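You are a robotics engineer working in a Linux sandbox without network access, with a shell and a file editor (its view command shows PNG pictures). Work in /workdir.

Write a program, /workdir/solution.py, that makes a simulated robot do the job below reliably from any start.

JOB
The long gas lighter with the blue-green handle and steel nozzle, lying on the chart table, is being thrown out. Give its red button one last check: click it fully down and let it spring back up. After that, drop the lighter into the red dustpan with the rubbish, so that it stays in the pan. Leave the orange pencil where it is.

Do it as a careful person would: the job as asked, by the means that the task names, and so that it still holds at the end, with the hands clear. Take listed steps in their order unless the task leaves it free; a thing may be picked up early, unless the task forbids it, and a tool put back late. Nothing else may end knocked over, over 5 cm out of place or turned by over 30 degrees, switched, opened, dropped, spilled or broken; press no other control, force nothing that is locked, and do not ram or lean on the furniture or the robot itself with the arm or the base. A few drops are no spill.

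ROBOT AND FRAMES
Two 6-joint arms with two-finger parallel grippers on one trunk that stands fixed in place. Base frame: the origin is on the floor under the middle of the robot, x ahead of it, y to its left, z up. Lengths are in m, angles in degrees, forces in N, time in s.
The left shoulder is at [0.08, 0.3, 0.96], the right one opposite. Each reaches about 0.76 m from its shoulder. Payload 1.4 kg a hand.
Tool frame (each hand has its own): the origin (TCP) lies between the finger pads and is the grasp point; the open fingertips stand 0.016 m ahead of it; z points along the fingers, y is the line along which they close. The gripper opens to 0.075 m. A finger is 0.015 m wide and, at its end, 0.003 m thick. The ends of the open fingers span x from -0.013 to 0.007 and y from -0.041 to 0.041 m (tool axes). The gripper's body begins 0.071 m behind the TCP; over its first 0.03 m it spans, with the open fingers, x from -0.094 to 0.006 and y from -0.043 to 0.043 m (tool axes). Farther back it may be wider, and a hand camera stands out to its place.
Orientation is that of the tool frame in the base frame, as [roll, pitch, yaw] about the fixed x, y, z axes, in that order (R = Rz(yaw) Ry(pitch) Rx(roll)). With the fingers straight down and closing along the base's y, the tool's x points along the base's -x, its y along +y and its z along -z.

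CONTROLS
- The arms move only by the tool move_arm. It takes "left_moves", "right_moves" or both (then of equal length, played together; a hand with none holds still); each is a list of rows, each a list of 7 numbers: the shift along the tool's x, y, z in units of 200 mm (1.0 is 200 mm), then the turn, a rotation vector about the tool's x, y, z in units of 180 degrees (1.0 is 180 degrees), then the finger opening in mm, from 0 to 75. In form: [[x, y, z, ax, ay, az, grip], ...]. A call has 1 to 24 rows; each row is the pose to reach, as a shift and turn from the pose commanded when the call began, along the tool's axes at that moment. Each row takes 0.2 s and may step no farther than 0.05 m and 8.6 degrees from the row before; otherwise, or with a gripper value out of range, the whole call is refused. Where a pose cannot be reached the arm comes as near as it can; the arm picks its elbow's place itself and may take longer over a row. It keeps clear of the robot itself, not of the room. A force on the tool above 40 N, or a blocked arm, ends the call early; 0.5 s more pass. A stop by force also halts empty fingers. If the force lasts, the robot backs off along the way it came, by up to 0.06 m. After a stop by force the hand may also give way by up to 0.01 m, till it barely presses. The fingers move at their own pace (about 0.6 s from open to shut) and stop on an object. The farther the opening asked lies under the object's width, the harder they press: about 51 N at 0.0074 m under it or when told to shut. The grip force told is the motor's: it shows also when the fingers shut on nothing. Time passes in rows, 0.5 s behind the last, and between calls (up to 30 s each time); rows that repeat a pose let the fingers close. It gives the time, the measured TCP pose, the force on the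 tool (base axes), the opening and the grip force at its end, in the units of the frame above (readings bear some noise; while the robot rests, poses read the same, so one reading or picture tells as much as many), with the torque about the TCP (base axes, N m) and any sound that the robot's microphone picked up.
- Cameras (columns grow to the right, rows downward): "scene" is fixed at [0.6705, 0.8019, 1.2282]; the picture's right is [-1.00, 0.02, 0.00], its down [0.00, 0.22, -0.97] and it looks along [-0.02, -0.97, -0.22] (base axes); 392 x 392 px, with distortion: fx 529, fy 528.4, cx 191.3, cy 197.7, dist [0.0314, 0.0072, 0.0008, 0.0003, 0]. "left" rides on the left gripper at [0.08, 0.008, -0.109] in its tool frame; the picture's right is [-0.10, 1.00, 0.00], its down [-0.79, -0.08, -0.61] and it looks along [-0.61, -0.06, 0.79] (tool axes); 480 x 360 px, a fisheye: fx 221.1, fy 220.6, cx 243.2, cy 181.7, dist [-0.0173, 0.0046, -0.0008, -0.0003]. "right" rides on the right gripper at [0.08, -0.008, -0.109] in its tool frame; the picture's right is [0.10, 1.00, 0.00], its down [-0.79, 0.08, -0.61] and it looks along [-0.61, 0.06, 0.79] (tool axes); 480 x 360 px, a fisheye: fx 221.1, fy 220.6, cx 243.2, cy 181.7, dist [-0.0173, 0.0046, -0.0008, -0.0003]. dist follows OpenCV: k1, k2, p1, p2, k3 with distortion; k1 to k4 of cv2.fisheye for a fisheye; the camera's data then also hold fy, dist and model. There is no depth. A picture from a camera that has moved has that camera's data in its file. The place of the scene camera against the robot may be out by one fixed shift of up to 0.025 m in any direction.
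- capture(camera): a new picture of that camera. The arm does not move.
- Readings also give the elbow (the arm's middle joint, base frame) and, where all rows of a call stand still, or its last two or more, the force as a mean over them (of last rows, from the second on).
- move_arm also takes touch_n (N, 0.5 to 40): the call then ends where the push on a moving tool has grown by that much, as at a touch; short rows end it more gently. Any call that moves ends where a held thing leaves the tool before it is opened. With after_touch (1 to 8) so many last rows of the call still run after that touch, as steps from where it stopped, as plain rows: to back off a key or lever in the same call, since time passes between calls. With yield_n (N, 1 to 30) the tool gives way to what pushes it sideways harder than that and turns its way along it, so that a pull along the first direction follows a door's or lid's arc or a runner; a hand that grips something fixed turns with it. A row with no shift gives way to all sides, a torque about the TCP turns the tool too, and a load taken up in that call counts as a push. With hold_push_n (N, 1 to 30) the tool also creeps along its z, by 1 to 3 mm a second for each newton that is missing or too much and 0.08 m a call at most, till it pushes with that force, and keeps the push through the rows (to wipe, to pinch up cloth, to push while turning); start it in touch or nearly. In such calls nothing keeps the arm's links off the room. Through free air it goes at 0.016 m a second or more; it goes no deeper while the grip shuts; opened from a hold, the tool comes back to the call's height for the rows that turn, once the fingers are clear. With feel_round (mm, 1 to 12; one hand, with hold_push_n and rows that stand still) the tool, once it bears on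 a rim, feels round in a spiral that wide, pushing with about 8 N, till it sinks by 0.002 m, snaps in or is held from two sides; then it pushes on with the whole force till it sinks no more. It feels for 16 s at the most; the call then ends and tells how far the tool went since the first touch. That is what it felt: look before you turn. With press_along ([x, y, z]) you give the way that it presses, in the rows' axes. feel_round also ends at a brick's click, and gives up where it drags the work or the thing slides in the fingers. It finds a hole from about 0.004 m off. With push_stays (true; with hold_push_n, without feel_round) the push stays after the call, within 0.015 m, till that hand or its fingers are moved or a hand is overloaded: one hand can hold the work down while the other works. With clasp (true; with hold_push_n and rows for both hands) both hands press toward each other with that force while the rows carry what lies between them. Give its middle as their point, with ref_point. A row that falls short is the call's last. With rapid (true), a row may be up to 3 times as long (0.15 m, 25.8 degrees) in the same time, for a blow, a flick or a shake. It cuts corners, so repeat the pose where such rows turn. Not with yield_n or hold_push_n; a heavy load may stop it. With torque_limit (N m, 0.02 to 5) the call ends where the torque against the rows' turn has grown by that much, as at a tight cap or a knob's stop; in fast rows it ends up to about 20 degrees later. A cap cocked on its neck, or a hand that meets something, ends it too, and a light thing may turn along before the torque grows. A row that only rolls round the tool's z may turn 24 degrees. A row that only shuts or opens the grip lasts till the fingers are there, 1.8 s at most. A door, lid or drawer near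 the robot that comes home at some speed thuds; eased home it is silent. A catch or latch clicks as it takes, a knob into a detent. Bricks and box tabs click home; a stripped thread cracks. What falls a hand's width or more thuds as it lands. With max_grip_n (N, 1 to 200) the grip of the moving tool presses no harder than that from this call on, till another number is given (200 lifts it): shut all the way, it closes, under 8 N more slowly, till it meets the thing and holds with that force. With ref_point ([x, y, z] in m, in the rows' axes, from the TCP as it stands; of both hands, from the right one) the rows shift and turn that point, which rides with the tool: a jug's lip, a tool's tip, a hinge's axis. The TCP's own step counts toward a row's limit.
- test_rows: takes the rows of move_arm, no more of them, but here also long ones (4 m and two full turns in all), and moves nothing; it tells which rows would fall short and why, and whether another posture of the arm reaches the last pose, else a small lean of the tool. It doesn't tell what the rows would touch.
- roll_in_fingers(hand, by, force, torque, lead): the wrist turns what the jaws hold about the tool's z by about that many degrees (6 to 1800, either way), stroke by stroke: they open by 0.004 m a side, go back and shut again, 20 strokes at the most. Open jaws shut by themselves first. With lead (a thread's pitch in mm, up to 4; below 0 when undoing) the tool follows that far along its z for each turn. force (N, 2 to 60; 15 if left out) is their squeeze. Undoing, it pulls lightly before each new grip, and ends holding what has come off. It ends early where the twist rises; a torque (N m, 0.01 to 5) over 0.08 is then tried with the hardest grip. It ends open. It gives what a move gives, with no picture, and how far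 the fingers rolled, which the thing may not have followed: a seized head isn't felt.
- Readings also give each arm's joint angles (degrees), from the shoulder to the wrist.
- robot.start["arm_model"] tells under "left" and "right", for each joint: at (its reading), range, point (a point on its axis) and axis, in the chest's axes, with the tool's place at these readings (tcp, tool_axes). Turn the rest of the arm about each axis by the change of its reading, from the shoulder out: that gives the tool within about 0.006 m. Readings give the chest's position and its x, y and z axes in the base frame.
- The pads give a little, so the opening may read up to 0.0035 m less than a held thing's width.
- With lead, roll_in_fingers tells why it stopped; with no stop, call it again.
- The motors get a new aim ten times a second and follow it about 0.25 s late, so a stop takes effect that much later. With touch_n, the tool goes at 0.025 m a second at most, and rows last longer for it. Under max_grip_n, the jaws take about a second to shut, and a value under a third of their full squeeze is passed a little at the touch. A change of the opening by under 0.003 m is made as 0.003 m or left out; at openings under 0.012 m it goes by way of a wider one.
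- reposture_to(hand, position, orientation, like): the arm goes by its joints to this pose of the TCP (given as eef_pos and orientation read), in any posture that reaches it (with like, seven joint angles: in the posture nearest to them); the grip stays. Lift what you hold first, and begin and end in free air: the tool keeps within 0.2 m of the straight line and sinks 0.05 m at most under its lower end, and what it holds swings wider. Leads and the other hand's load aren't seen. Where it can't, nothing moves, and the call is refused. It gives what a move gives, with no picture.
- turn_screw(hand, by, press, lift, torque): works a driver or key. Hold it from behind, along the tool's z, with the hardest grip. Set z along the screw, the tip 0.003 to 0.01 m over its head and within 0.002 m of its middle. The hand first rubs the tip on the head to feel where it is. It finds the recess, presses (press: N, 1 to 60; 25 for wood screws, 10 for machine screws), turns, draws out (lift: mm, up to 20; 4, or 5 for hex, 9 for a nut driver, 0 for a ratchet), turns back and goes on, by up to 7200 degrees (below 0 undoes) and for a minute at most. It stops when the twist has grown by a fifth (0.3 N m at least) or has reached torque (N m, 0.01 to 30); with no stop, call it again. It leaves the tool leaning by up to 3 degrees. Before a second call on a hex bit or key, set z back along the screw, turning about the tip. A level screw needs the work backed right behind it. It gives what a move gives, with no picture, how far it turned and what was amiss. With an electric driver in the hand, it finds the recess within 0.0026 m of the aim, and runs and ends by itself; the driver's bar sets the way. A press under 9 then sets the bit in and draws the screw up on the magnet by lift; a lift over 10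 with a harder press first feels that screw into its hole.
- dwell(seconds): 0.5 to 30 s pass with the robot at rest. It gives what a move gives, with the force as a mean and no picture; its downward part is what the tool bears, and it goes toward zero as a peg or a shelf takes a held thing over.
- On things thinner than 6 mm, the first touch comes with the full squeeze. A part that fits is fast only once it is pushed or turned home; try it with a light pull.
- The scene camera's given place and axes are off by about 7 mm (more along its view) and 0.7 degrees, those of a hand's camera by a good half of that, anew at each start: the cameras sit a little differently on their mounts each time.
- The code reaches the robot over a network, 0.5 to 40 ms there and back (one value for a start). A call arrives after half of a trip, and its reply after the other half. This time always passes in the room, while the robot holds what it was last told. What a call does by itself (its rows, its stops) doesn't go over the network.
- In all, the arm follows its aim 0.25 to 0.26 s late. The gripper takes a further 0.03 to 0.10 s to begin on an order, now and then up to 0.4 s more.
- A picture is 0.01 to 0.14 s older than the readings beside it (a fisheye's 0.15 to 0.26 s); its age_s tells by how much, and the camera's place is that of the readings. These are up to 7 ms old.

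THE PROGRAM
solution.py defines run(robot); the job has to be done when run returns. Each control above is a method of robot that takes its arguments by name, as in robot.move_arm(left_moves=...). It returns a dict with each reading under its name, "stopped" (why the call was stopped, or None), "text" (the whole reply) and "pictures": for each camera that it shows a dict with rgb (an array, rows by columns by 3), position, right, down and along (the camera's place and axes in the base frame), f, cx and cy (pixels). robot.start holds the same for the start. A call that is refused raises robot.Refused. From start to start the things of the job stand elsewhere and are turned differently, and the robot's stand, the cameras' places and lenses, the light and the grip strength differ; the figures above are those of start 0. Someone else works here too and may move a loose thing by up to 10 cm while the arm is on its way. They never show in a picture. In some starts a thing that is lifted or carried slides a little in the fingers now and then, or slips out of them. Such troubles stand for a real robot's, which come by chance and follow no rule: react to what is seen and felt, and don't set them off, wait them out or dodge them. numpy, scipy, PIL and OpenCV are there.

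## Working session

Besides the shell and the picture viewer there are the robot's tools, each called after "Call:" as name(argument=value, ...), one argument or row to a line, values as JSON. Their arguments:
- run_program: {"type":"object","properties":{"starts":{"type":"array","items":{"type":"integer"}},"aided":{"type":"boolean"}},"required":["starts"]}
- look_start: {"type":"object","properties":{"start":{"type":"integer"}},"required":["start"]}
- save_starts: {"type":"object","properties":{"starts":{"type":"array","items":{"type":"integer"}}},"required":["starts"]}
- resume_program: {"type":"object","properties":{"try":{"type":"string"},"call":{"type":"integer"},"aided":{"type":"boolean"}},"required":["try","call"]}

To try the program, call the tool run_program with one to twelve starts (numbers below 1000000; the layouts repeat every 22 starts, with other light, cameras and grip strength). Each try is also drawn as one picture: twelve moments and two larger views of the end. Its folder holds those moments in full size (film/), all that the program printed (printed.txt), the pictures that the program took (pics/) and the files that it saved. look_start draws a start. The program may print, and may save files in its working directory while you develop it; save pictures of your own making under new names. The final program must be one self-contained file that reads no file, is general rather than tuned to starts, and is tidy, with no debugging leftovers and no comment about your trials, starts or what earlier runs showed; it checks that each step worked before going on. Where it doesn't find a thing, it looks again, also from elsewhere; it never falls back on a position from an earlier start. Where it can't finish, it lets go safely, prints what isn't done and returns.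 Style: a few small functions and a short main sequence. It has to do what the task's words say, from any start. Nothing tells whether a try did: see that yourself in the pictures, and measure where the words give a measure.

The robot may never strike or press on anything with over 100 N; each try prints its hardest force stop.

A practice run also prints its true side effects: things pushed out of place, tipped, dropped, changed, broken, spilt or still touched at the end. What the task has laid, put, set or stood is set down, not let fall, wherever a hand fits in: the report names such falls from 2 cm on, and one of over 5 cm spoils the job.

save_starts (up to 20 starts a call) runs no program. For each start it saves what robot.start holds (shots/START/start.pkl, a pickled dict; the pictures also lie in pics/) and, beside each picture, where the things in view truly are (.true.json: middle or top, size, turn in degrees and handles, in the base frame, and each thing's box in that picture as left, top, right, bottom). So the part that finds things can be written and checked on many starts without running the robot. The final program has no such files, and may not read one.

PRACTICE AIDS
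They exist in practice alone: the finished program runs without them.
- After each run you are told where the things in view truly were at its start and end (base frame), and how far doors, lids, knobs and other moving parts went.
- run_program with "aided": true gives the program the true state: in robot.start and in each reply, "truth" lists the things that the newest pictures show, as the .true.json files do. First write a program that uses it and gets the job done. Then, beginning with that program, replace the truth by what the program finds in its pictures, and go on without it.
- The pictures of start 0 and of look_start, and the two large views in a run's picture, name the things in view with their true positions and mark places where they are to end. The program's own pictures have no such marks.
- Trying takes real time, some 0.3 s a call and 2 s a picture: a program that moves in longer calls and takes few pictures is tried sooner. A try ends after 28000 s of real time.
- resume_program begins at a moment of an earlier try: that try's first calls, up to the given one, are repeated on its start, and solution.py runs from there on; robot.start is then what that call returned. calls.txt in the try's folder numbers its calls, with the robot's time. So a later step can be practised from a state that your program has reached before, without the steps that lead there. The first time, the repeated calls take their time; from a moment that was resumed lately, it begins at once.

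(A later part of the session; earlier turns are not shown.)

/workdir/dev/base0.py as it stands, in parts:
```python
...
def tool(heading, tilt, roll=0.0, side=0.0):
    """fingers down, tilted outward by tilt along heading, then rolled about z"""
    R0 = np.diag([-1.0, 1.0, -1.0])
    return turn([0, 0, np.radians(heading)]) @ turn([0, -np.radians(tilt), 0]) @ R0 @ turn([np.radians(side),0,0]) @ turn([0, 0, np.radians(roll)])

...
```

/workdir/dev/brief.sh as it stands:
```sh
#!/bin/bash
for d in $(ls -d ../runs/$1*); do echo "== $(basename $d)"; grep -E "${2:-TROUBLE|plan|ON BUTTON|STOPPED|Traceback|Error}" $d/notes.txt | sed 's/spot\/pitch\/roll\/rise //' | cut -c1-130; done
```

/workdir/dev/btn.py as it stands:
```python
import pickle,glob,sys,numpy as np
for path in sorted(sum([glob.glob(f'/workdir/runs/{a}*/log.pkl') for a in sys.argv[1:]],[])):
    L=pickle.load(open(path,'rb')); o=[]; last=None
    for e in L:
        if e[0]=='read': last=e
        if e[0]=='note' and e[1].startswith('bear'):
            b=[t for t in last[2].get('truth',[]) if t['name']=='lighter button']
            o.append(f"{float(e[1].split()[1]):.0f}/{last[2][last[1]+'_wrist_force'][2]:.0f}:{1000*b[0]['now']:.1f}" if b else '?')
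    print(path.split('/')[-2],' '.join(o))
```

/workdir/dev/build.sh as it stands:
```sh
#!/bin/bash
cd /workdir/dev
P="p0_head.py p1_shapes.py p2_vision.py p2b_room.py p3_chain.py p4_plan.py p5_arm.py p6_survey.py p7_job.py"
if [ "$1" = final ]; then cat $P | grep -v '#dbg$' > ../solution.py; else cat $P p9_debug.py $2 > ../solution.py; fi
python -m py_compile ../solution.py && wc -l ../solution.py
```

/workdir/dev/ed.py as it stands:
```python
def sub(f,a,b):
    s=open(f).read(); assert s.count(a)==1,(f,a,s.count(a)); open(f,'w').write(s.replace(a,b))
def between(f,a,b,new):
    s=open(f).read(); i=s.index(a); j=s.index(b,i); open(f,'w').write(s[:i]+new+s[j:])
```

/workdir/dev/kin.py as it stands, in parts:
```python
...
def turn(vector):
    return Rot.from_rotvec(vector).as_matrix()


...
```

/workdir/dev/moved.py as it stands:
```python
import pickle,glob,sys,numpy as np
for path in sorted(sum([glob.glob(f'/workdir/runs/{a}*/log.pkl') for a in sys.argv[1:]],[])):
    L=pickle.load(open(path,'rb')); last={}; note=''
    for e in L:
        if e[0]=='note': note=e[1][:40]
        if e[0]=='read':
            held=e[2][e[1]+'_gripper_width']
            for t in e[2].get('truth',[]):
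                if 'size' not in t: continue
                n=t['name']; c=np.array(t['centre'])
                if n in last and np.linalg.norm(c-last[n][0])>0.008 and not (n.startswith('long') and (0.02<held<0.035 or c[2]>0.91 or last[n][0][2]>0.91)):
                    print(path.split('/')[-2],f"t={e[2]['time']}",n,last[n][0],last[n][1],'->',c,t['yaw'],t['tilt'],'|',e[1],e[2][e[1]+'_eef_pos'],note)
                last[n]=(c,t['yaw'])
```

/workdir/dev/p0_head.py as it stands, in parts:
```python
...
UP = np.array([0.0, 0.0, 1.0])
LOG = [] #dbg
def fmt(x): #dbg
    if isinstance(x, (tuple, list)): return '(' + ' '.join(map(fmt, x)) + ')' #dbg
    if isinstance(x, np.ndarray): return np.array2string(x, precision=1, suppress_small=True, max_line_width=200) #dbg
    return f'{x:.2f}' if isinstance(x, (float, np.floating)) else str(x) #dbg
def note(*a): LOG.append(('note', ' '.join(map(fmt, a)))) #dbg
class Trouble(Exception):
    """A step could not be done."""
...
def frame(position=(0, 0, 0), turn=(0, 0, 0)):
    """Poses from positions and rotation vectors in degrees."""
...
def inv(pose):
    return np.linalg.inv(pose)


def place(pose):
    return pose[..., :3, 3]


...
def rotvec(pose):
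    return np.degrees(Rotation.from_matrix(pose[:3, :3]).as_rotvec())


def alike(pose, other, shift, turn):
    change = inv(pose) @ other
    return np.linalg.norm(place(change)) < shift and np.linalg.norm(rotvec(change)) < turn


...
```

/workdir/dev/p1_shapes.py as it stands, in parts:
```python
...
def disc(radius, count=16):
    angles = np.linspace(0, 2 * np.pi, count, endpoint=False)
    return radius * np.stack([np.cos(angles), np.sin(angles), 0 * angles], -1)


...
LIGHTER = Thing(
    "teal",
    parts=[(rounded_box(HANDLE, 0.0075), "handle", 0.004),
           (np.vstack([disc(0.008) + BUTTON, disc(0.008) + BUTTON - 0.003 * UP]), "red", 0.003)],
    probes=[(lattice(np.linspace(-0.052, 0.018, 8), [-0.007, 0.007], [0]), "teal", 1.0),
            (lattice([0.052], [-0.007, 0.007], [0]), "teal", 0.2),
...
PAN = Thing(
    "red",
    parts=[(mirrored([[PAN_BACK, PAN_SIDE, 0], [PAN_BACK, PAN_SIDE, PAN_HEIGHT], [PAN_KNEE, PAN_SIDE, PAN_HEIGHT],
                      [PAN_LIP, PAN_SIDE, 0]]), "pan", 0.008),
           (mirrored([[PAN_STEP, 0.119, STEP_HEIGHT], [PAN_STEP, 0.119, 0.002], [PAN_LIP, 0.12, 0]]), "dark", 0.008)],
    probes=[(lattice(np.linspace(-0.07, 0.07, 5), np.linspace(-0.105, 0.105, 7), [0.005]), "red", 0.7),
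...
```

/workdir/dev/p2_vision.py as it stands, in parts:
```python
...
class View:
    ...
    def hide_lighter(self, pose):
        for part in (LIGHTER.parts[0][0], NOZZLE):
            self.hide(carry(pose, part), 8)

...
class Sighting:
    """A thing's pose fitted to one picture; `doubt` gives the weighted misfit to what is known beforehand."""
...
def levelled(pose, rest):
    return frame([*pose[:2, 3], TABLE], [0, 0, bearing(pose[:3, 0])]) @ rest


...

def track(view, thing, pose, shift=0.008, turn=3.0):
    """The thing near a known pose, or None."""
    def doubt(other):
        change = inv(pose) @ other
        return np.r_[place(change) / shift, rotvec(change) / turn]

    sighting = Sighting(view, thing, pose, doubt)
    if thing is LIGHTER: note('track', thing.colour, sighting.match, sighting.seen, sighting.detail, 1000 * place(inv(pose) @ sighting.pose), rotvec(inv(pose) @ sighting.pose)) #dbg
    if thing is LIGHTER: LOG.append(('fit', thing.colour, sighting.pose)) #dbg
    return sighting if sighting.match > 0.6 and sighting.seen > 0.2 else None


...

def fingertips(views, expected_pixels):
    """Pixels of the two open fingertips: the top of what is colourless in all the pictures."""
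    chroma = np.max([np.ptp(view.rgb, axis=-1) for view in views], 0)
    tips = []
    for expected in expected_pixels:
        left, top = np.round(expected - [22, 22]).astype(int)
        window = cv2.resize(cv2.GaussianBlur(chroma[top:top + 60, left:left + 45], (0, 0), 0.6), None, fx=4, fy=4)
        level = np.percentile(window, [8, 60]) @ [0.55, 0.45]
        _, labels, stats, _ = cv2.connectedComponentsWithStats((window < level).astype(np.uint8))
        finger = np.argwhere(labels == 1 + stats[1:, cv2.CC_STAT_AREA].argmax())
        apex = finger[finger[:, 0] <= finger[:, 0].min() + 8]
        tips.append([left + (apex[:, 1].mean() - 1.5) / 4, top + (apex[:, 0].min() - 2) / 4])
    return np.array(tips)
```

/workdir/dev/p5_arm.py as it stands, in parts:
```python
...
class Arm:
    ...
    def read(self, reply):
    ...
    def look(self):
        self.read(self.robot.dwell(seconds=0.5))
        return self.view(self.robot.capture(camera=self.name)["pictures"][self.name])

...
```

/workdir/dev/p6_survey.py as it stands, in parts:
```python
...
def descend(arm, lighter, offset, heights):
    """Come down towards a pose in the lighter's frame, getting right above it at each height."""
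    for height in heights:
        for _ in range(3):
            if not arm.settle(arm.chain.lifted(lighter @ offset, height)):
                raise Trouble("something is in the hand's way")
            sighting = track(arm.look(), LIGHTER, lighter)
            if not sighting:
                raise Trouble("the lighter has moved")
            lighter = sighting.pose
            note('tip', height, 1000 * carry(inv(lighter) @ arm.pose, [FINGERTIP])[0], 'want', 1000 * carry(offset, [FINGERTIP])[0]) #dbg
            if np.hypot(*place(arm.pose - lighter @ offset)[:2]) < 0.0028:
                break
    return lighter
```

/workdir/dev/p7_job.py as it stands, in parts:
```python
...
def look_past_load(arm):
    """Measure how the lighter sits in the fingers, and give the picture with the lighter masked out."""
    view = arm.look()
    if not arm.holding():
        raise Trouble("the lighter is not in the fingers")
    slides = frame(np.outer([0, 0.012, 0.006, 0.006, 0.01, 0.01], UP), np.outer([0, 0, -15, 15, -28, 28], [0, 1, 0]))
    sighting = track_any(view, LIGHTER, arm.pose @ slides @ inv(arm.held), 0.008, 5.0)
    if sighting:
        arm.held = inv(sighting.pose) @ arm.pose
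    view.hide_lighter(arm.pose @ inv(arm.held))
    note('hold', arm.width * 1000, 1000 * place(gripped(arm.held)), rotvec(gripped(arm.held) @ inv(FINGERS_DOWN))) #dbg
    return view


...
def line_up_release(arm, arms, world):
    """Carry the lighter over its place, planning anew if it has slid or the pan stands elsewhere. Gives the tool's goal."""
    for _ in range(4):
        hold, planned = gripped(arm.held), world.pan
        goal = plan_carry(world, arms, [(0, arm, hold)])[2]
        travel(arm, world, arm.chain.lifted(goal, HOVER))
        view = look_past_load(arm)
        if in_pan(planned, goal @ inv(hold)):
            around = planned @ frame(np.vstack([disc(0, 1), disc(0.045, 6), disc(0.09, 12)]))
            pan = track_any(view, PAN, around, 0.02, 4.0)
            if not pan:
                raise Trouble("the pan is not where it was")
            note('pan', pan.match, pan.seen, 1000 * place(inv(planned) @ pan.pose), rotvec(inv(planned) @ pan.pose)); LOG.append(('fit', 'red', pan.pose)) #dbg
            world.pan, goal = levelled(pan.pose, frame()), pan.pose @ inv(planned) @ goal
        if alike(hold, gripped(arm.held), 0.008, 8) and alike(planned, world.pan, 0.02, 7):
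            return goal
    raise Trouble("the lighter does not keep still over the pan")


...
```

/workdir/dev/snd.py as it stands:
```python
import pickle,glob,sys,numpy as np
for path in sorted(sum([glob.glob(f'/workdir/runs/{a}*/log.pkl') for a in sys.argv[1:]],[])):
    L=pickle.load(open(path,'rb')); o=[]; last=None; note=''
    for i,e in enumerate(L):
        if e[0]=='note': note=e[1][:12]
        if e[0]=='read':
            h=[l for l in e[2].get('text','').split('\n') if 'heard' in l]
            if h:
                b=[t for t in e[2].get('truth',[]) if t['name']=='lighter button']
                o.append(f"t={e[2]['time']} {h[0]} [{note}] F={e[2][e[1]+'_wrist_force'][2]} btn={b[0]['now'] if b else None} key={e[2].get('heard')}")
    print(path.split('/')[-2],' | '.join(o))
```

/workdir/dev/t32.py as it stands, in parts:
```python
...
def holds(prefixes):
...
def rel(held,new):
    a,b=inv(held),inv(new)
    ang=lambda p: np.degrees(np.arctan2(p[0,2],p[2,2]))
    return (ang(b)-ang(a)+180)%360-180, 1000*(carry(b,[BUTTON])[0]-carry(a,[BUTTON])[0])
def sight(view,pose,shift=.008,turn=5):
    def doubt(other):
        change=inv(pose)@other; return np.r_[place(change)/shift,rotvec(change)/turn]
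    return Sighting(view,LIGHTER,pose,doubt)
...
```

```bash
cd /workdir/dev; cat > t36.py <<'EOF'
__name__='x'
exec(open('t32.py').read())
for run,held0,seq in holds(['009','010','011']):
    if abs(inv(held0)[1,2])>.7: continue
    held=held0
    for view,cur in seq:
        slides = frame(np.outer([0, 0.012, 0.006, 0.006, 0.01, 0.01], UP), np.outer([0, 0, -15, 15, -28, 28], [0, 1, 0]))
        ss=[sight(view,s) for s in view.tool @ slides @ inv(held)]
        R=[(abs(rel(held0,inv(s.pose)@view.tool)[0]-cur[0]),s) for s in ss]
        right=[s for e,s in R if e<7]; wrong=[s for e,s in R if e>=10 and s.match>.5]
        b=max(right,key=lambda s:s.match,default=None)
        if b: held=inv(b.pose)@view.tool
        f=lambda s:f'{s.match:.2f}/{s.seen:.2f}/{s.detail:.2f}'
        if wrong or not b or b.match<.7: print(run,round(cur[0]),'right',b and f(b),'wrong',[f(s)+f'@{rel(held0,inv(s.pose)@view.tool)[0]:.0f}' for s in wrong])
EOF
time python t36.py
```

```text
009_start11 0 right 0.96/0.51/0.74 wrong ['0.56/0.56/0.21@20']
009_start11 -2 right 0.94/0.54/0.84 wrong ['0.56/0.65/0.42@17']
009_start2 0 right 0.93/0.44/0.84 wrong ['0.63/0.31/0.37@-23']
009_start2 1 right 0.78/0.47/0.47 wrong ['0.55/0.45/0.58@12']
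009_start2 0 right 0.75/0.45/0.42 wrong ['0.57/0.31/0.32@-16']
009_start2 0 right 0.93/0.46/0.84 wrong ['0.61/0.42/0.63@12', '0.55/0.45/0.42@-19']
009_start2 0 right 0.80/0.45/0.53 wrong ['0.73/0.62/0.47@34']
009_start5 3 right 0.88/0.45/0.89 wrong ['0.53/0.76/0.74@35']
009_start5 4 right 0.93/0.46/1.00 wrong ['0.55/0.79/0.79@36']
009_start6 6 right 0.84/0.67/0.84 wrong ['0.52/0.60/0.32@-13', '0.54/0.61/0.37@-14']
009_start6 6 right 0.48/0.63/0.84 wrong ['0.59/0.99/0.16@23']
009_start8 0 right 0.93/0.43/0.68 wrong ['0.59/0.43/0.26@16']
009_start8 2 right 0.95/0.41/0.63 wrong ['0.52/0.44/0.21@16', '0.54/0.55/0.32@-18', '0.53/0.71/0.37@27']
010_start10 0 right 0.65/0.65/0.37 wrong ['0.62/0.67/0.16@20']
010_start10 0 right 0.58/0.64/0.79 wrong ['0.51/0.90/0.26@20']
010_start12 5 right 0.89/0.45/0.84 wrong ['0.56/0.56/0.26@23']
010_start13 3 right 0.59/0.51/0.84 wrong []
010_start15 0 right 0.95/0.43/0.79 wrong ['0.70/0.33/0.42@-23']
010_start15 3 right 0.93/0.45/0.84 wrong ['0.69/0.33/0.42@-24']
010_start15 2 right 0.93/0.45/0.84 wrong ['0.60/0.44/0.42@-18']
010_start7 0 right 0.57/0.47/0.63 wrong []
010_start7 7 right 0.51/0.49/0.74 wrong ['0.53/0.74/0.79@26']
010_start9 0 right 0.92/0.52/0.95 wrong ['0.51/0.48/0.47@-21']
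010_start9 0 right 0.55/0.54/0.89 wrong []
010_start9 0 right 0.56/0.56/0.95 wrong ['0.52/0.59/0.42@24']
011_start10 1 right 0.94/0.54/0.68 wrong ['0.59/0.50/0.37@-19']
011_start16 0 right 0.54/0.48/1.00 wrong ['0.67/0.71/1.00@23']
011_start16 8 right 0.58/0.59/0.68 wrong ['0.55/0.74/0.74@25']
011_start16 0 right 0.89/0.56/0.95 wrong ['0.63/0.38/0.00@-23']
011_start16 2 right 0.89/0.56/1.00 wrong ['0.67/0.33/0.00@-24']
011_start17 0 right 0.92/0.49/0.84 wrong ['0.61/0.59/0.21@25']
011_start17 3 right 0.94/0.49/0.89 wrong ['0.67/0.60/0.26@24', '0.62/0.67/0.58@31']
011_start20 0 right 0.96/0.46/0.84 wrong ['0.62/0.41/0.47@-20']
011_start20 30 right 0.65/0.69/0.84 wrong []
real	0m28.709s
user	0m28.497s
sys	0m0.210s
```

```bash
cd /workdir/dev; python - <<'EOF'
from ed import *
s=open('p2_vision.py').read()
a=s.index('def track(view'); b=s.index('def fingertips')
s=s[:a]+'''def near(view, thing, pose, shift, turn):
    """The thing's outline fitted from a pose that may be off by about that shift and turn."""
    def doubt(other):
        change = inv(pose) @ other
        return np.r_[place(change) / shift, rotvec(change) / turn]
    return Sighting(view, thing, pose, doubt)


def follow_lighter(view, pose):
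    """The pose of the lying lighter, seen again from closer by."""
    sighting = near(view, LIGHTER, pose, 0.008, 3)
    note('track', sighting.match, sighting.seen, sighting.detail, 1000 * place(inv(pose) @ sighting.pose), rotvec(inv(pose) @ sighting.pose)) #dbg
    LOG.append(('fit', 'teal', sighting.pose)) #dbg
    if sighting.match < 0.6 or sighting.seen < 0.2:
        raise Trouble("the lighter has moved")
    return sighting.pose


def follow_held(view, pose):
    """The pose of the held lighter, which may have slid and swung between the pads."""
    slides = frame(np.outer([0, 0.012, 0.006, 0.006, 0.01, 0.01], UP), np.outer([0, 0, -15, 15, -28, 28], [0, 1, 0]))
    sightings = [near(view, LIGHTER, start, 0.008, 5) for start in view.tool @ slides @ inv(view.tool) @ pose]
    best = max(sightings, key=lambda s: s.match + s.detail / 4 - 0.007 * np.linalg.norm(rotvec(inv(pose) @ s.pose)))
    note('held', best.match, best.seen, best.detail, 1000 * place(inv(pose) @ best.pose), rotvec(inv(pose) @ best.pose)) #dbg
    LOG.append(('fit', 'teal', best.pose)) #dbg
    return best.pose if best.match > 0.45 and best.seen > 0.2 else pose


def follow_pan(view, pose):
    """The pose of the pan, seen past the held lighter; it is sought all round its last place."""
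    starts = pose @ frame(np.vstack([disc(0, 1), disc(0.045, 6), disc(0.09, 12)]))
    best = max((near(view, PAN, start, 0.02, 4) for start in starts), key=lambda s: (s.match - 0.55) * s.seen)
    note('pan', best.match, best.seen, 1000 * place(inv(pose) @ best.pose), rotvec(inv(pose) @ best.pose)); LOG.append(('fit', 'red', best.pose)) #dbg
    if best.match < 0.6 or best.seen < 0.2:
        raise Trouble("the pan is not where it was")
    return best.pose


'''+s[b:]
open('p2_vision.py','w').write(s)
sub('p6_survey.py','''            sighting = track(arm.look(), LIGHTER, lighter)
            if not sighting:
                raise Trouble("the lighter has moved")
            lighter = sighting.pose
''','''            lighter = follow_lighter(arm.look(), lighter)
''')
between('p7_job.py','    slides = frame(',"    view.hide_lighter(","    arm.held = inv(follow_held(view, arm.pose @ inv(arm.held))) @ arm.pose\n")
between('p7_job.py','            around = planned',"        if alike(hold,","""            pan = follow_pan(view, planned)
            world.pan, goal = levelled(pan, frame()), pan @ inv(planned) @ goal
""")
EOF
cat ed.py; sed -n '/^def look_past_load/,/^def pick_up/p;/^def line_up_release/,/^def release/p' p7_job.py
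cat > t34.py <<'EOF'
__name__='x'
exec(open('t32.py').read())
for run,held0,seq in holds(sys.argv[1:]):
    held=held0; line=f'{run} x{round(1000*held0[0,3])}'
    for view,cur in seq:
        held=inv(follow_held(view, view.tool@inv(held)))@view.tool
        r=rel(held0,held)
        if abs(inv(held0)[1,2])>.7: line+=' | side '+fmt(rotvec(held0@inv(held)))+fmt(1000*place(held0@inv(held)))
        else: line+=f' | {cur[0]:.0f},{cur[1][2]:.0f} -> {r[0]:.0f},{r[1][2]:.0f}'
    print(line)
EOF
time python t34.py 009 010 011; ./build.sh
```

```text
def sub(f,a,b):
    s=open(f).read(); assert s.count(a)==1,(f,a,s.count(a)); open(f,'w').write(s.replace(a,b))
def between(f,a,b,new):
    s=open(f).read(); i=s.index(a); j=s.index(b,i); open(f,'w').write(s[:i]+new+s[j:])
def look_past_load(arm):
    """Measure how the lighter sits in the fingers, and give the picture with the lighter masked out."""
    view = arm.look()
    if not arm.holding():
        raise Trouble("the lighter is not in the fingers")
    arm.held = inv(follow_held(view, arm.pose @ inv(arm.held))) @ arm.pose
    view.hide_lighter(arm.pose @ inv(arm.held))
    note('hold', arm.width * 1000, 1000 * place(gripped(arm.held)), rotvec(gripped(arm.held) @ inv(FINGERS_DOWN))) #dbg
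    return view


def pick_up(arms, world):
def line_up_release(arm, arms, world):
    """Carry the lighter over its place, planning anew if it has slid or the pan stands elsewhere. Gives the tool's goal."""
    for _ in range(4):
        hold, planned = gripped(arm.held), world.pan
        goal = plan_carry(world, arms, [(0, arm, hold)])[2]
        travel(arm, world, arm.chain.lifted(goal, HOVER))
        view = look_past_load(arm)
        if in_pan(planned, goal @ inv(hold)):
            pan = follow_pan(view, planned)
            world.pan, goal = levelled(pan, frame()), pan @ inv(planned) @ goal
        if alike(hold, gripped(arm.held), 0.008, 8) and alike(planned, world.pan, 0.02, 7):
            return goal
    raise Trouble("the lighter does not keep still over the pan")


def release(arm, goal):
009_start11 x7 | -0,-0 -> -0,-1 | -2,7 -> -4,4
009_start11 x2 | 0,1 -> -2,2
009_start11 x-7 | side [0.5 0.7 0.2][-1.   0.7  0.1] | side [ 0.5  0.9 -0.3][-1.2  0.5 -0.2] | side [0.9 0.7 0.1][-1.1  0.4 -0.1]
009_start2 x37 | -0,1 -> -0,-3 | 1,2 -> 3,2 | 0,3 -> 3,1 | 0,4 -> 3,1 | 0,4 -> 3,3 | 0,4 -> 3,2
009_start3 x1 | -0,2 -> -1,4 | 1,2 -> -1,4 | 1,2 -> -0,4
009_start5 x39 | 0,0 -> 1,-2 | 2,5 -> 5,3 | 2,5 -> 5,4 | 3,8 -> 6,6 | 4,6 -> 6,6
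009_start6 x39 | 6,15 -> 7,15 | 6,10 -> 7,15
009_start8 x8 | -0,-0 -> -0,-1 | 2,2 -> -0,-1
009_start8 x-12 | side [ 4.  -0.7 -1.1][ 6.7 -2.5  0.3] | side [ 4.6 -0.7  0. ][ 4.5 -3.  -0.1] | side [ 6.3 -0.9  0.4][ 3.5 -3.7 -0.2]
010_start10 x39 | 0,1 -> -0,2 | 0,-4 -> -2,3
010_start12 x39 | 2,2 -> 2,4 | 5,2 -> 5,6
010_start13 x38 | -0,1 -> 1,-0 | 3,-3 -> 4,3
010_start14 x1 | -0,1 -> -1,0 | -1,1 -> -2,0
010_start15 x37 | 0,-0 -> 0,-1 | 3,5 -> 3,2 | 2,6 -> 3,2
010_start7 x38 | 0,1 -> -4,0 | 7,3 -> 1,6
010_start9 x38 | 0,0 -> -0,-2 | 0,-3 -> 1,1 | 1,6 -> 1,4 | 0,-2 -> 1,3
011_start10 x9 | 1,1 -> -0,-3 | 0,3 -> -0,-2
011_start16 x40 | 0,1 -> 2,1 | 8,3 -> 17,5
011_start16 x-32 | 0,1 -> -0,3 | 2,0 -> 3,6
011_start17 x40 | 0,1 -> -0,-1 | 3,4 -> -1,1
011_start20 x37 | 0,-0 -> -0,-2 | 30,24 -> 32,19
1253 ../solution.py
real	0m29.269s
user	0m29.182s
sys	0m0.223s
```

```bash
cd /workdir/dev; python - <<'EOF'
from ed import *
between('p2_vision.py','    best = max((near(view, PAN','def fingertips','''    sightings = [s for s in (near(view, PAN, start, 0.02, 4) for start in starts) if s.match > 0.6 and s.seen > 0.2]
    if not sightings:
        raise Trouble("the pan is not where it was")
    best = max(sightings, key=lambda s: (s.match - 0.5) * s.seen)
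    note('pan', best.match, best.seen, 1000 * place(inv(pose) @ best.pose), rotvec(inv(pose) @ best.pose)); LOG.append(('fit', 'red', best.pose)) #dbg
    return best.pose


''')
EOF
./build.sh
```

```text
1254 ../solution.py
```

Call:
run_program(
  starts=[0,1,4,18,19,21],
  aided=true,
)

```text
start 0: the program ran to its end; ended at 78 s after 68 calls; force stops 0; side effects: none; picture: runs/013_start0/film.png
truly, at the start (base frame, m): lighter button middle [0.492, 0.131, 0.909], slid to -0.0 (shut 0.0, open 0.003); long gas lighter middle [0.497, 0.099, 0.892], turned -83.0 degrees; dustpan middle [0.743, 0.034, 0.912], turned 171.0 degrees; pilot book door latch middle [0.455, -0.158, 0.84], turned to 0.0 degrees (shut 0.0, open 90.0); chart pencil middle [0.7, 0.319, 0.884], turned -90.0 degrees; portable radio middle [0.7, -0.3, 1.015], turned -90.0 degrees; top navigation drawer middle [0.631, 0.11, 0.724], slid to 0.0 (shut 0.0, open 0.336); pilot book door middle [0.471, -0.239, 0.476], turned to 0.0 degrees (shut 0.0, open 105.0); harbour chart middle [0.65, 0.64, 0.88], its own corners [[0.489, 0.842, 0.88], [0.511, 0.422, 0.88], [0.811, 0.438, 0.881], [0.789, 0.858, 0.88]], 100% lying open; top chart drawer middle [0.628, 0.63, 0.743], slid to 0.0 (shut 0.0, open 0.336)
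truly, at the end (base frame, m): lighter button middle [0.704, 0.049, 0.913], slid to -0.0 (shut 0.0, open 0.003); long gas lighter middle [0.681, 0.027, 0.896], turned -137.0 degrees; dustpan middle [0.743, 0.034, 0.912], turned 171.0 degrees; pilot book door latch middle [0.455, -0.158, 0.84], turned to 0.0 degrees (shut 0.0, open 90.0); chart pencil middle [0.7, 0.319, 0.884], turned -90.0 degrees; portable radio middle [0.7, -0.3, 1.015], turned -90.0 degrees
truly, parts that move: lighter button slides from 0 (shut) to 3 (open) mm: -0 at the start, -0 to 3 on the way, -0 at the end; pilot book door latch turns from 0 (shut) to 90 (open) degrees: 0 at the start, 0 to 0 on the way, 0 at the end; top navigation drawer slides from 0 (shut) to 336 (open) mm: 0 at the start, 0 to 0 on the way, 0 at the end; pilot book door turns from 0 (shut) to 105 (open) degrees: 0 at the start, 0 to 0 on the way, 0 at the end; top chart drawer slides from 0 (shut) to 336 (open) mm: 0 at the start, 0 to 0 on the way, 0 at the end; plotter clear button slides from 0 (shut) to 3 (open) mm: -0 at the start, -0 to -0 on the way, -0 at the end; plotter mark button slides from 0 (shut) to 3 (open) mm: -0 at the start, -0 to -0 on the way, -0 at the end; plotter power button slides from 0 (shut) to 3 (open) mm: -0 at the start, -0 to -0 on the way, -0 at the end
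cpu 8

start 1: the program ran to its end; ended at 77 s after 67 calls; force stops 0; side effects: none; picture: runs/013_start1/film.png
truly, at the start (base frame, m): lighter button middle [0.436, 0.175, 0.909], slid to -0.0 (shut 0.0, open 0.003); long gas lighter middle [0.436, 0.142, 0.892], turned -90.0 degrees; dustpan middle [0.691, -0.036, 0.912], turned 162.0 degrees; pilot book door latch middle [0.405, -0.158, 0.84], turned to 0.0 degrees (shut 0.0, open 90.0); chart pencil middle [0.616, 0.28, 0.884], turned -90.0 degrees; portable radio middle [0.65, -0.3, 1.015], turned -90.0 degrees; top navigation drawer middle [0.581, 0.11, 0.724], slid to 0.0 (shut 0.0, open 0.336); pilot book door middle [0.421, -0.239, 0.476], turned to 0.0 degrees (shut 0.0, open 105.0); harbour chart middle [0.6, 0.64, 0.88], its own corners [[0.439, 0.842, 0.88], [0.461, 0.422, 0.88], [0.761, 0.438, 0.881], [0.739, 0.858, 0.88]], 100% lying open
truly, at the end (base frame, m): lighter button middle [0.663, -0.008, 0.913], slid to -0.0 (shut 0.0, open 0.003); long gas lighter middle [0.635, -0.025, 0.896], turned -148.0 degrees; dustpan middle [0.691, -0.036, 0.912], turned 162.0 degrees; chart pencil middle [0.616, 0.28, 0.884], turned -90.0 degrees; pilot book door latch middle [0.405, -0.158, 0.84], turned to 0.0 degrees (shut 0.0, open 90.0); portable radio middle [0.65, -0.3, 1.015], turned -90.0 degrees; plotter mark button middle [0.793, 0.165, 1.15], slid to -0.0 (shut 0.0, open 0.003); plotter power button middle [0.793, 0.24, 1.15], slid to -0.0 (shut 0.0, open 0.003); plotter clear button middle [0.793, 0.09, 1.15], slid to -0.0 (shut 0.0, open 0.003); top navigation drawer middle [0.581, 0.11, 0.724], slid to 0.0 (shut 0.0, open 0.336)
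truly, parts that move: lighter button slides from 0 (shut) to 3 (open) mm: -0 at the start, -0 to 3 on the way, -0 at the end; pilot book door latch turns from 0 (shut) to 90 (open) degrees: 0 at the start, 0 to 0 on the way, 0 at the end; top navigation drawer slides from 0 (shut) to 336 (open) mm: 0 at the start, 0 to 0 on the way, 0 at the end; pilot book door turns from 0 (shut) to 105 (open) degrees: 0 at the start, 0 to 0 on the way, 0 at the end; plotter power button slides from 0 (shut) to 3 (open) mm: -0 at the start, -0 to -0 on the way, -0 at the end; plotter mark button slides from 0 (shut) to 3 (open) mm: -0 at the start, -0 to -0 on the way, -0 at the end; plotter clear button slides from 0 (shut) to 3 (open) mm: -0 at the start, -0 to -0 on the way, -0 at the end; third navigation drawer slides from 0 (shut) to 336 (open) mm: 0 at the start, 0 to 0 on the way, 0 at the end
cpu 10

start 4: the program ran to its end; ended at 182 s after 99 calls; force stops 0; side effects: none; picture: runs/013_start4/film.png
truly, at the start (base frame, m): lighter button middle [0.57, 0.207, 0.909], slid to -0.0 (shut 0.0, open 0.003); long gas lighter middle [0.564, 0.239, 0.892], turned 101.0 degrees; dustpan middle [0.657, -0.092, 0.912], turned -90.0 degrees; pilot book door latch middle [0.455, -0.208, 0.84], turned to 0.0 degrees (shut 0.0, open 90.0); portable radio middle [0.7, -0.35, 1.015], turned -90.0 degrees; chart pencil middle [0.7, 0.19, 0.884], turned -90.0 degrees; top navigation drawer middle [0.631, 0.06, 0.724], slid to 0.0 (shut 0.0, open 0.336); harbour chart middle [0.65, 0.59, 0.88], its own corners [[0.489, 0.792, 0.88], [0.511, 0.372, 0.88], [0.811, 0.388, 0.881], [0.789, 0.808, 0.88]], 100% lying open; top chart drawer middle [0.628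, 0.58, 0.743], slid to 0.0 (shut 0.0, open 0.336); pilot book door middle [0.471, -0.289, 0.476], turned to 0.0 degrees (shut 0.0, open 105.0)
truly, at the end (base frame, m): long gas lighter middle [0.656, -0.171, 0.898], turned -48.0 degrees; dustpan middle [0.657, -0.092, 0.912], turned -90.0 degrees; pilot book door latch middle [0.455, -0.208, 0.84], turned to 0.0 degrees (shut 0.0, open 90.0); portable radio middle [0.7, -0.35, 1.015], turned -90.0 degrees; echo sounder switch middle [0.835, -0.235, 1.199], turned to -24.0 degrees (shut -24.0, open 24.0)
truly, parts that move: lighter button slides from 0 (shut) to 3 (open) mm: -0 at the start, -0 to 3 on the way, -0 at the end; pilot book door latch turns from 0 (shut) to 90 (open) degrees: 0 at the start, 0 to 0 on the way, 0 at the end; top navigation drawer slides from 0 (shut) to 336 (open) mm: 0 at the start, 0 to 0 on the way, 0 at the end; top chart drawer slides from 0 (shut) to 336 (open) mm: 0 at the start, 0 to 0 on the way, 0 at the end; pilot book door turns from 0 (shut) to 105 (open) degrees: 0 at the start, 0 to 0 on the way, 0 at the end; plotter power button slides from 0 (shut) to 3 (open) mm: -0 at the start, -0 to -0 on the way, -0 at the end; plotter mark button slides from 0 (shut) to 3 (open) mm: -0 at the start, -0 to -0 on the way, -0 at the end; plotter clear button slides from 0 (shut) to 3 (open) mm: -0 at the start, -0 to -0 on the way, -0 at the end
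cpu 96

start 18: the program ran to its end; ended at 129 s after 95 calls; force stops 0; side effects: none; picture: runs/013_start18/film.png
truly, at the start (base frame, m): lighter button middle [0.47, 0.069, 0.909], slid to -0.0 (shut 0.0, open 0.003); long gas lighter middle [0.47, 0.036, 0.892], turned -90.0 degrees; dustpan middle [0.674, -0.117, 0.912], turned -82.0 degrees; pilot book door latch middle [0.405, -0.208, 0.84], turned to 0.0 degrees (shut 0.0, open 90.0); portable radio middle [0.65, -0.35, 1.015], turned -90.0 degrees; chart pencil middle [0.65, 0.174, 0.884], turned -90.0 degrees; top navigation drawer middle [0.581, 0.06, 0.724], slid to 0.0 (shut 0.0, open 0.336); harbour chart middle [0.6, 0.59, 0.88], its own corners [[0.439, 0.792, 0.88], [0.461, 0.372, 0.88], [0.761, 0.388, 0.881], [0.739, 0.808, 0.88]], 100% lying open; top chart drawer middle [0.578, 0.58, 0.743], slid to 0.0 (shut 0.0, open 0.336); pilot book door middle [0.421, -0.289, 0.476], turned to 0.0 degrees (shut 0.0, open 105.0)
truly, at the end (base frame, m): lighter button middle [0.705, -0.157, 0.913], slid to -0.0 (shut 0.0, open 0.003); long gas lighter middle [0.678, -0.176, 0.896], turned -144.0 degrees; dustpan middle [0.674, -0.117, 0.912], turned -82.0 degrees; pilot book door latch middle [0.405, -0.208, 0.84], turned to 0.0 degrees (shut 0.0, open 90.0); portable radio middle [0.65, -0.35, 1.015], turned -90.0 degrees; echo sounder switch middle [0.785, -0.235, 1.199], turned to -24.0 degrees (shut -24.0, open 24.0); harbour chart middle [0.6, 0.59, 0.88], its own corners [[0.439, 0.792, 0.88], [0.461, 0.372, 0.88], [0.761, 0.388, 0.881], [0.739, 0.808, 0.88]], 100% lying open
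truly, parts that move: lighter button slides from 0 (shut) to 3 (open) mm: -0 at the start, -0 to 3 on the way, -0 at the end; pilot book door latch turns from 0 (shut) to 90 (open) degrees: 0 at the start, 0 to 0 on the way, 0 at the end; top navigation drawer slides from 0 (shut) to 336 (open) mm: 0 at the start, 0 to 0 on the way, 0 at the end; top chart drawer slides from 0 (shut) to 336 (open) mm: 0 at the start, 0 to 0 on the way, 0 at the end; pilot book door turns from 0 (shut) to 105 (open) degrees: 0 at the start, 0 to 0 on the way, 0 at the end; echo sounder switch turns from -24 (shut) to 24 (open) degrees: -24 at the start, -24 to -24 on the way, -24 at the end; plotter clear button slides from 0 (shut) to 3 (open) mm: -0 at the start, -0 to -0 on the way, -0 at the end; plotter mark button slides from 0 (shut) to 3 (open) mm: -0 at the start, -0 to -0 on the way, -0 at the end
cpu 20

start 19: the program ran to its end; ended at 89 s after 72 calls; force stops 0; side effects: none; picture: runs/013_start19/film.png
truly, at the start (base frame, m): lighter button middle [0.42, 0.047, 0.909], slid to -0.0 (shut 0.0, open 0.003); long gas lighter middle [0.42, 0.014, 0.892], turned -90.0 degrees; dustpan middle [0.557, -0.127, 0.912], turned -90.0 degrees; pilot book door latch middle [0.355, -0.208, 0.84], turned to 0.0 degrees (shut 0.0, open 90.0); portable radio middle [0.6, -0.35, 1.015], turned -90.0 degrees; chart pencil middle [0.6, 0.152, 0.884], turned -90.0 degrees; top navigation drawer middle [0.531, 0.06, 0.724], slid to 0.0 (shut 0.0, open 0.336); harbour chart middle [0.55, 0.59, 0.88], its own corners [[0.389, 0.792, 0.88], [0.411, 0.372, 0.88], [0.711, 0.388, 0.881], [0.689, 0.808, 0.88]], 100% lying open; top chart drawer middle [0.528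, 0.58, 0.743], slid to 0.0 (shut 0.0, open 0.336); pilot book door middle [0.371, -0.289, 0.476], turned to 0.0 degrees (shut 0.0, open 105.0)
truly, at the end (base frame, m): lighter button middle [0.58, -0.182, 0.913], slid to -0.0 (shut 0.0, open 0.003); long gas lighter middle [0.556, -0.204, 0.896], turned -138.0 degrees; dustpan middle [0.557, -0.127, 0.912], turned -90.0 degrees; pilot book door latch middle [0.355, -0.208, 0.84], turned to 0.0 degrees (shut 0.0, open 90.0); portable radio middle [0.6, -0.35, 1.015], turned -90.0 degrees; echo sounder switch middle [0.735, -0.235, 1.199], turned to -24.0 degrees (shut -24.0, open 24.0); harbour chart middle [0.55, 0.59, 0.88], its own corners [[0.389, 0.792, 0.88], [0.411, 0.372, 0.88], [0.711, 0.388, 0.881], [0.689, 0.808, 0.88]], 100% lying open; plotter clear button middle [0.743, 0.04, 1.15], slid to -0.0 (shut 0.0, open 0.003); chart pencil middle [0.6, 0.152, 0.884], turned -90.0 degrees; shoal depth knob middle [0.739, -0.345, 1.195], turned to 0.0 degrees (shut 0.0, open 150.0)
truly, parts that move: lighter button slides from 0 (shut) to 3 (open) mm: -0 at the start, -0 to 3 on the way, -0 at the end; pilot book door latch turns from 0 (shut) to 90 (open) degrees: 0 at the start, 0 to 0 on the way, 0 at the end; top navigation drawer slides from 0 (shut) to 336 (open) mm: 0 at the start, 0 to 0 on the way, 0 at the end; top chart drawer slides from 0 (shut) to 336 (open) mm: 0 at the start, 0 to 0 on the way, 0 at the end; pilot book door turns from 0 (shut) to 105 (open) degrees: 0 at the start, 0 to 0 on the way, 0 at the end; plotter mark button slides from 0 (shut) to 3 (open) mm: -0 at the start, -0 to -0 on the way, -0 at the end; plotter clear button slides from 0 (shut) to 3 (open) mm: -0 at the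 start, -0 to -0 on the way, -0 at the end; plotter power button slides from 0 (shut) to 3 (open) mm: -0 at the start, -0 to -0 on the way, -0 at the end
cpu 9

start 21: the program ran to its end; ended at 112 s after 86 calls; force stops 0; side effects: none; picture: runs/013_start21/film.png
truly, at the start (base frame, m): lighter button middle [0.476, 0.151, 0.909], slid to -0.0 (shut 0.0, open 0.003); long gas lighter middle [0.503, 0.17, 0.892], turned 36.0 degrees; dustpan middle [0.687, -0.128, 0.912], turned 94.0 degrees; pilot book door latch middle [0.355, -0.208, 0.84], turned to 0.0 degrees (shut 0.0, open 90.0); portable radio middle [0.6, -0.35, 1.015], turned -90.0 degrees; top navigation drawer middle [0.531, 0.06, 0.724], slid to 0.0 (shut 0.0, open 0.336); harbour chart middle [0.55, 0.59, 0.88], its own corners [[0.389, 0.792, 0.88], [0.411, 0.372, 0.88], [0.711, 0.388, 0.881], [0.689, 0.808, 0.88]], 100% lying open; top chart drawer middle [0.528, 0.58, 0.743], slid to 0.0 (shut 0.0, open 0.336); chart pencil middle [0.699, 0.23, 0.884], turned -90.0 degrees; pilot book door middle [0.371, -0.289, 0.476], turned to 0.0 degrees (shut 0.0, open 105.0)
truly, at the end (base frame, m): lighter button middle [0.658, -0.067, 0.913], slid to -0.0 (shut 0.0, open 0.003); long gas lighter middle [0.681, -0.043, 0.896], turned 46.0 degrees; dustpan middle [0.687, -0.128, 0.912], turned 94.0 degrees; pilot book door latch middle [0.355, -0.208, 0.84], turned to 0.0 degrees (shut 0.0, open 90.0); portable radio middle [0.6, -0.35, 1.015], turned -90.0 degrees; plotter mark button middle [0.743, 0.115, 1.15], slid to -0.0 (shut 0.0, open 0.003); plotter power button middle [0.743, 0.19, 1.15], slid to -0.0 (shut 0.0, open 0.003); plotter clear button middle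 [0.743, 0.04, 1.15], slid to -0.0 (shut 0.0, open 0.003); chart pencil middle [0.699, 0.23, 0.884], turned -90.0 degrees; top navigation drawer middle [0.531, 0.06, 0.724], slid to 0.0 (shut 0.0, open 0.336); shoal depth knob middle [0.739, -0.345, 1.195], turned to 0.0 degrees (shut 0.0, open 150.0)
truly, parts that move: lighter button slides from 0 (shut) to 3 (open) mm: -0 at the start, -0 to 3 on the way, -0 at the end; pilot book door latch turns from 0 (shut) to 90 (open) degrees: 0 at the start, 0 to 0 on the way, 0 at the end; top navigation drawer slides from 0 (shut) to 336 (open) mm: 0 at the start, 0 to 0 on the way, 0 at the end; top chart drawer slides from 0 (shut) to 336 (open) mm: 0 at the start, 0 to 0 on the way, 0 at the end; pilot book door turns from 0 (shut) to 105 (open) degrees: 0 at the start, 0 to 0 on the way, 0 at the end; plotter power button slides from 0 (shut) to 3 (open) mm: -0 at the start, -0 to -0 on the way, -0 at the end; plotter mark button slides from 0 (shut) to 3 (open) mm: -0 at the start, -0 to -0 on the way, -0 at the end; plotter clear button slides from 0 (shut) to 3 (open) mm: -0 at the start, -0 to -0 on the way, -0 at the end
cpu 13
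```

```bash
cd /workdir/dev; ./brief.sh 013 "TROUBLE|plan|STOPPED|Traceback|Error|REANCHOR|in pan"; python btn.py 013; python snd.py 013 | cut -c1-300; python moved.py 013
```

```text
== 013_start0
PRESS plan left 0.18 tilt 8.48 yaw -0.63
in pan [244.7 213.9 179.4] [-136.6  -27.8   94.4]
CARRY plan left False 3.65 0.52 (0.80 -10.00 50.00 15.00) tilts 11.38 49.28 x 6.10 roll 7.00
CARRY plan left False 3.18 0 (0.80 -10.00 50.00 15.00) tilts 9.23 49.26 x 6.24 roll -0.00
in pan [-35.2  39.3 123. ] [-83.5  -0.8  92.2]
in pan [-55.3  13.2  90.1] [-72.8  17.1 118.1]
== 013_start1
PRESS plan left 0.08 tilt 0.00 yaw -15.00
in pan [296.6 260.5 220. ] [-197.3  -90.2   30.2]
CARRY plan left False 4.07 0.10 (0.80 -10.00 50.00 15.00) tilts 9.00 49.28 x 6.10 roll 0.00
CARRY plan left False 4.14 0 (0.80 -10.00 50.00 16.00) tilts 8.56 49.32 x 4.80 roll -0.00
in pan [-35.2  39.3 123. ] [-83.5  -0.8  92.2]
in pan [-60.9  11.6  93.1] [-77.9   8.8 106.2]
== 013_start18
PRESS plan left 0.18 tilt 8.48 yaw -0.63
TROUBLE the lighter has moved
PRESS plan right 0.28 tilt 8.48 yaw 15.63
in pan [-244.2 -132.4   -6.8] [-168.8 -185.3 -203.8]
CARRY plan right False 7.90 2.80 (3.70 0.00 30.00 11.00) tilts 36.00 45.52 x 39.11 roll 0.00
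STOPPED stopped in row 4 (right hand): the held thing left the tool; the commanded pose is now the measured one
TROUBLE the right arm was stopped (stopped in row 4 (right hand): the held thing left the tool; the commanded pose is now the meas
in pan [-239.2 -132.5  -12.7] [-167.6 -204.9 -246.8]
CARRY plan right False 9.00 2.80 (3.70 0.00 30.00 11.00) tilts 36.00 45.52 x 39.11 roll 0.00
CARRY plan right False 5.51 0 (2.30 10.00 20.00 29.00) tilts 31.78 45.96 x 40.26 roll -0.00
in pan [-46.   19.4  92.9] [  90.9    0.8 -100.3]
in pan [-33.1  18.   75.5] [ 103.5    2.7 -110.6]
== 013_start19
PRESS plan left 0.16 tilt 6.00 yaw -15.00
REANCHOR [ 0.3  1.6 -2.5  0.7  0.1  0.7]
in pan [-280.5 -167.5  -40.5] [-127.1 -126.8 -126.3]
CARRY plan right False 2.05 0.93 (0.80 0.00 0.00 0.00) tilts 27.00 27.00 x 8.18 roll 0.00
REANCHOR [-0.3 -3.2  3.5 -1.2 -0.1 -0.5]
CARRY plan right False 0.97 0 (0.80 0.00 0.00 0.00) tilts 26.37 26.37 x 10.14 roll -0.00
in pan [-35.6  40.  125. ] [ 84.    0.  -94.4]
in pan [-38.5  36.5 120.8] [ 88.1   3.6 -91.4]
== 013_start21
PRESS plan left 0.16 tilt 6.00 yaw 15.00
TROUBLE the lighter has moved
PRESS plan left 0.43 tilt 12.00 yaw 15.00
in pan [155.1 221.3 295.8] [218.6 127.1  24.2]
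CARRY plan right False 3.44 1.65 (1.40 0.00 -20.00 7.00) tilts 36.00 40.52 x 0.89 roll 0.00
CARRY plan right False 1.21 0 (0.80 -10.00 0.00 10.00) tilts 35.39 45.39 x 0.05 roll -0.00
in pan [-35.2  39.3 123. ] [ 83.5   0.8 -92.2]
CARRY plan right False 1.21 0 (0.80 -10.00 0.00 10.00) tilts 36.68 46.68 x 1.11 roll -0.00
in pan [-35.2  39.3 123. ] [ 83.5   0.8 -92.2]
in pan [-37.9  39.6 126.7] [ 78.1  -4.1 -96.6]
== 013_start4
PRESS plan left 0.36 tilt 12.00 yaw 0.00
in pan [-310.9 -422.5 -548. ] [ -70.9  -88.6 -108.4]
CARRY plan left True 17.33 0.40 (16.90 0.00 -10.00 2.00) tilts 7.00 10.00 x 5.00 roll -7.00
CARRY plan left True 17.78 0 (17.70 0.00 -10.00 2.00) tilts 0.49 10.01 x 6.14 roll -0.00
STOPPED stopped in row 2 (left hand): the held thing left the tool; the commanded pose is now the measured one
TROUBLE the left arm was stopped (stopped in row 2 (left hand): the held thing left the tool; the commanded pose is now the measur
in pan [-270.8 -365.4 -471.7] [-118.6  -56.8   12.7]
CARRY plan left False 8.87 1.26 (2.30 -30.00 10.00 29.00) tilts 27.83 57.80 x 1.82 roll -7.00
CARRY plan left False 5.42 1.26 (0.80 -30.00 0.00 28.00) tilts 27.83 57.00 x 1.82 roll -7.00
CARRY plan left False 4.16 0 (0.80 -30.00 0.00 28.00) tilts 26.42 56.42 x 1.43 roll -0.00
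in pan [-31.6  33.9 107.5] [-79.5  -6.8  75. ]
CARRY plan left False 7.53 0 (2.00 -30.00 20.00 31.00) tilts 26.11 59.28 x 2.14 roll -0.00
in pan [-39.5  33.2 115. ] [-81.6 -16.1  57.5]
in pan [-47.5  36.9 131.7] [-70.1   5.1  89.6]
013_start0 18/21:3.0 24/24:3.0 27/25:3.0 29/29:3.0
013_start1 18/19:3.0 24/26:3.0
013_start18 18/21:3.0 24/26:3.0 26/28:3.0
013_start19 18/20:3.0 24/27:3.0
013_start21 18/20:3.0 24/25:3.0 26/27:3.0
013_start4 18/19:3.0 24/25:3.0
013_start0 t=31.2 heard: click [CONTACT [-0.] F=20.9 btn=0.003 key=click
013_start1 t=32.5 heard: click [CONTACT [ 0.] F=19.3 btn=0.003 key=click
013_start18 t=49.5 heard: click [CONTACT [-0.] F=21.3 btn=0.003 key=click
013_start19 t=37.2 heard: click [CONTACT [2.4] F=19.9 btn=0.003 key=click
013_start21 t=47.0 heard: click [CONTACT [-0.] F=20.0 btn=0.003 key=click
013_start4 t=32.2 heard: click [CONTACT [-0.] F=19.4 btn=0.003 key=click
013_start18 t=23.4 long gas lighter [0.47  0.036 0.892] -90.0 -> [ 0.476 -0.021  0.892] -90.0 0 | left [0.4691, 0.0701, 0.96] find teal (1.00 0.94 1.00 1.48 (1.35 0.5
013_start18 t=24.4 long gas lighter [ 0.476 -0.021  0.892] -90.0 -> [ 0.48  -0.053  0.892] -90.0 0 | left [0.4691, 0.07, 0.96] settle 0 [ 1.  -0.1 -2.3] slack 12 [-7.9
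013_start18 t=79.0 long gas lighter [ 0.479 -0.052  0.892] -90.0 -> [ 0.461 -0.056  0.892] -101.0 0 | right [0.4779, -0.0234, 0.9352] before grip [39.6 -0.9  7.9] [39.1 -0.  
013_start21 t=22.7 long gas lighter [0.508 0.164 0.892] 36.0 -> [0.542 0.123 0.892] 40.0 0 | left [0.4768, 0.1483, 0.9591] settle 0 [-1.2  0.7 -2.4] slack 18 [2.2 
```

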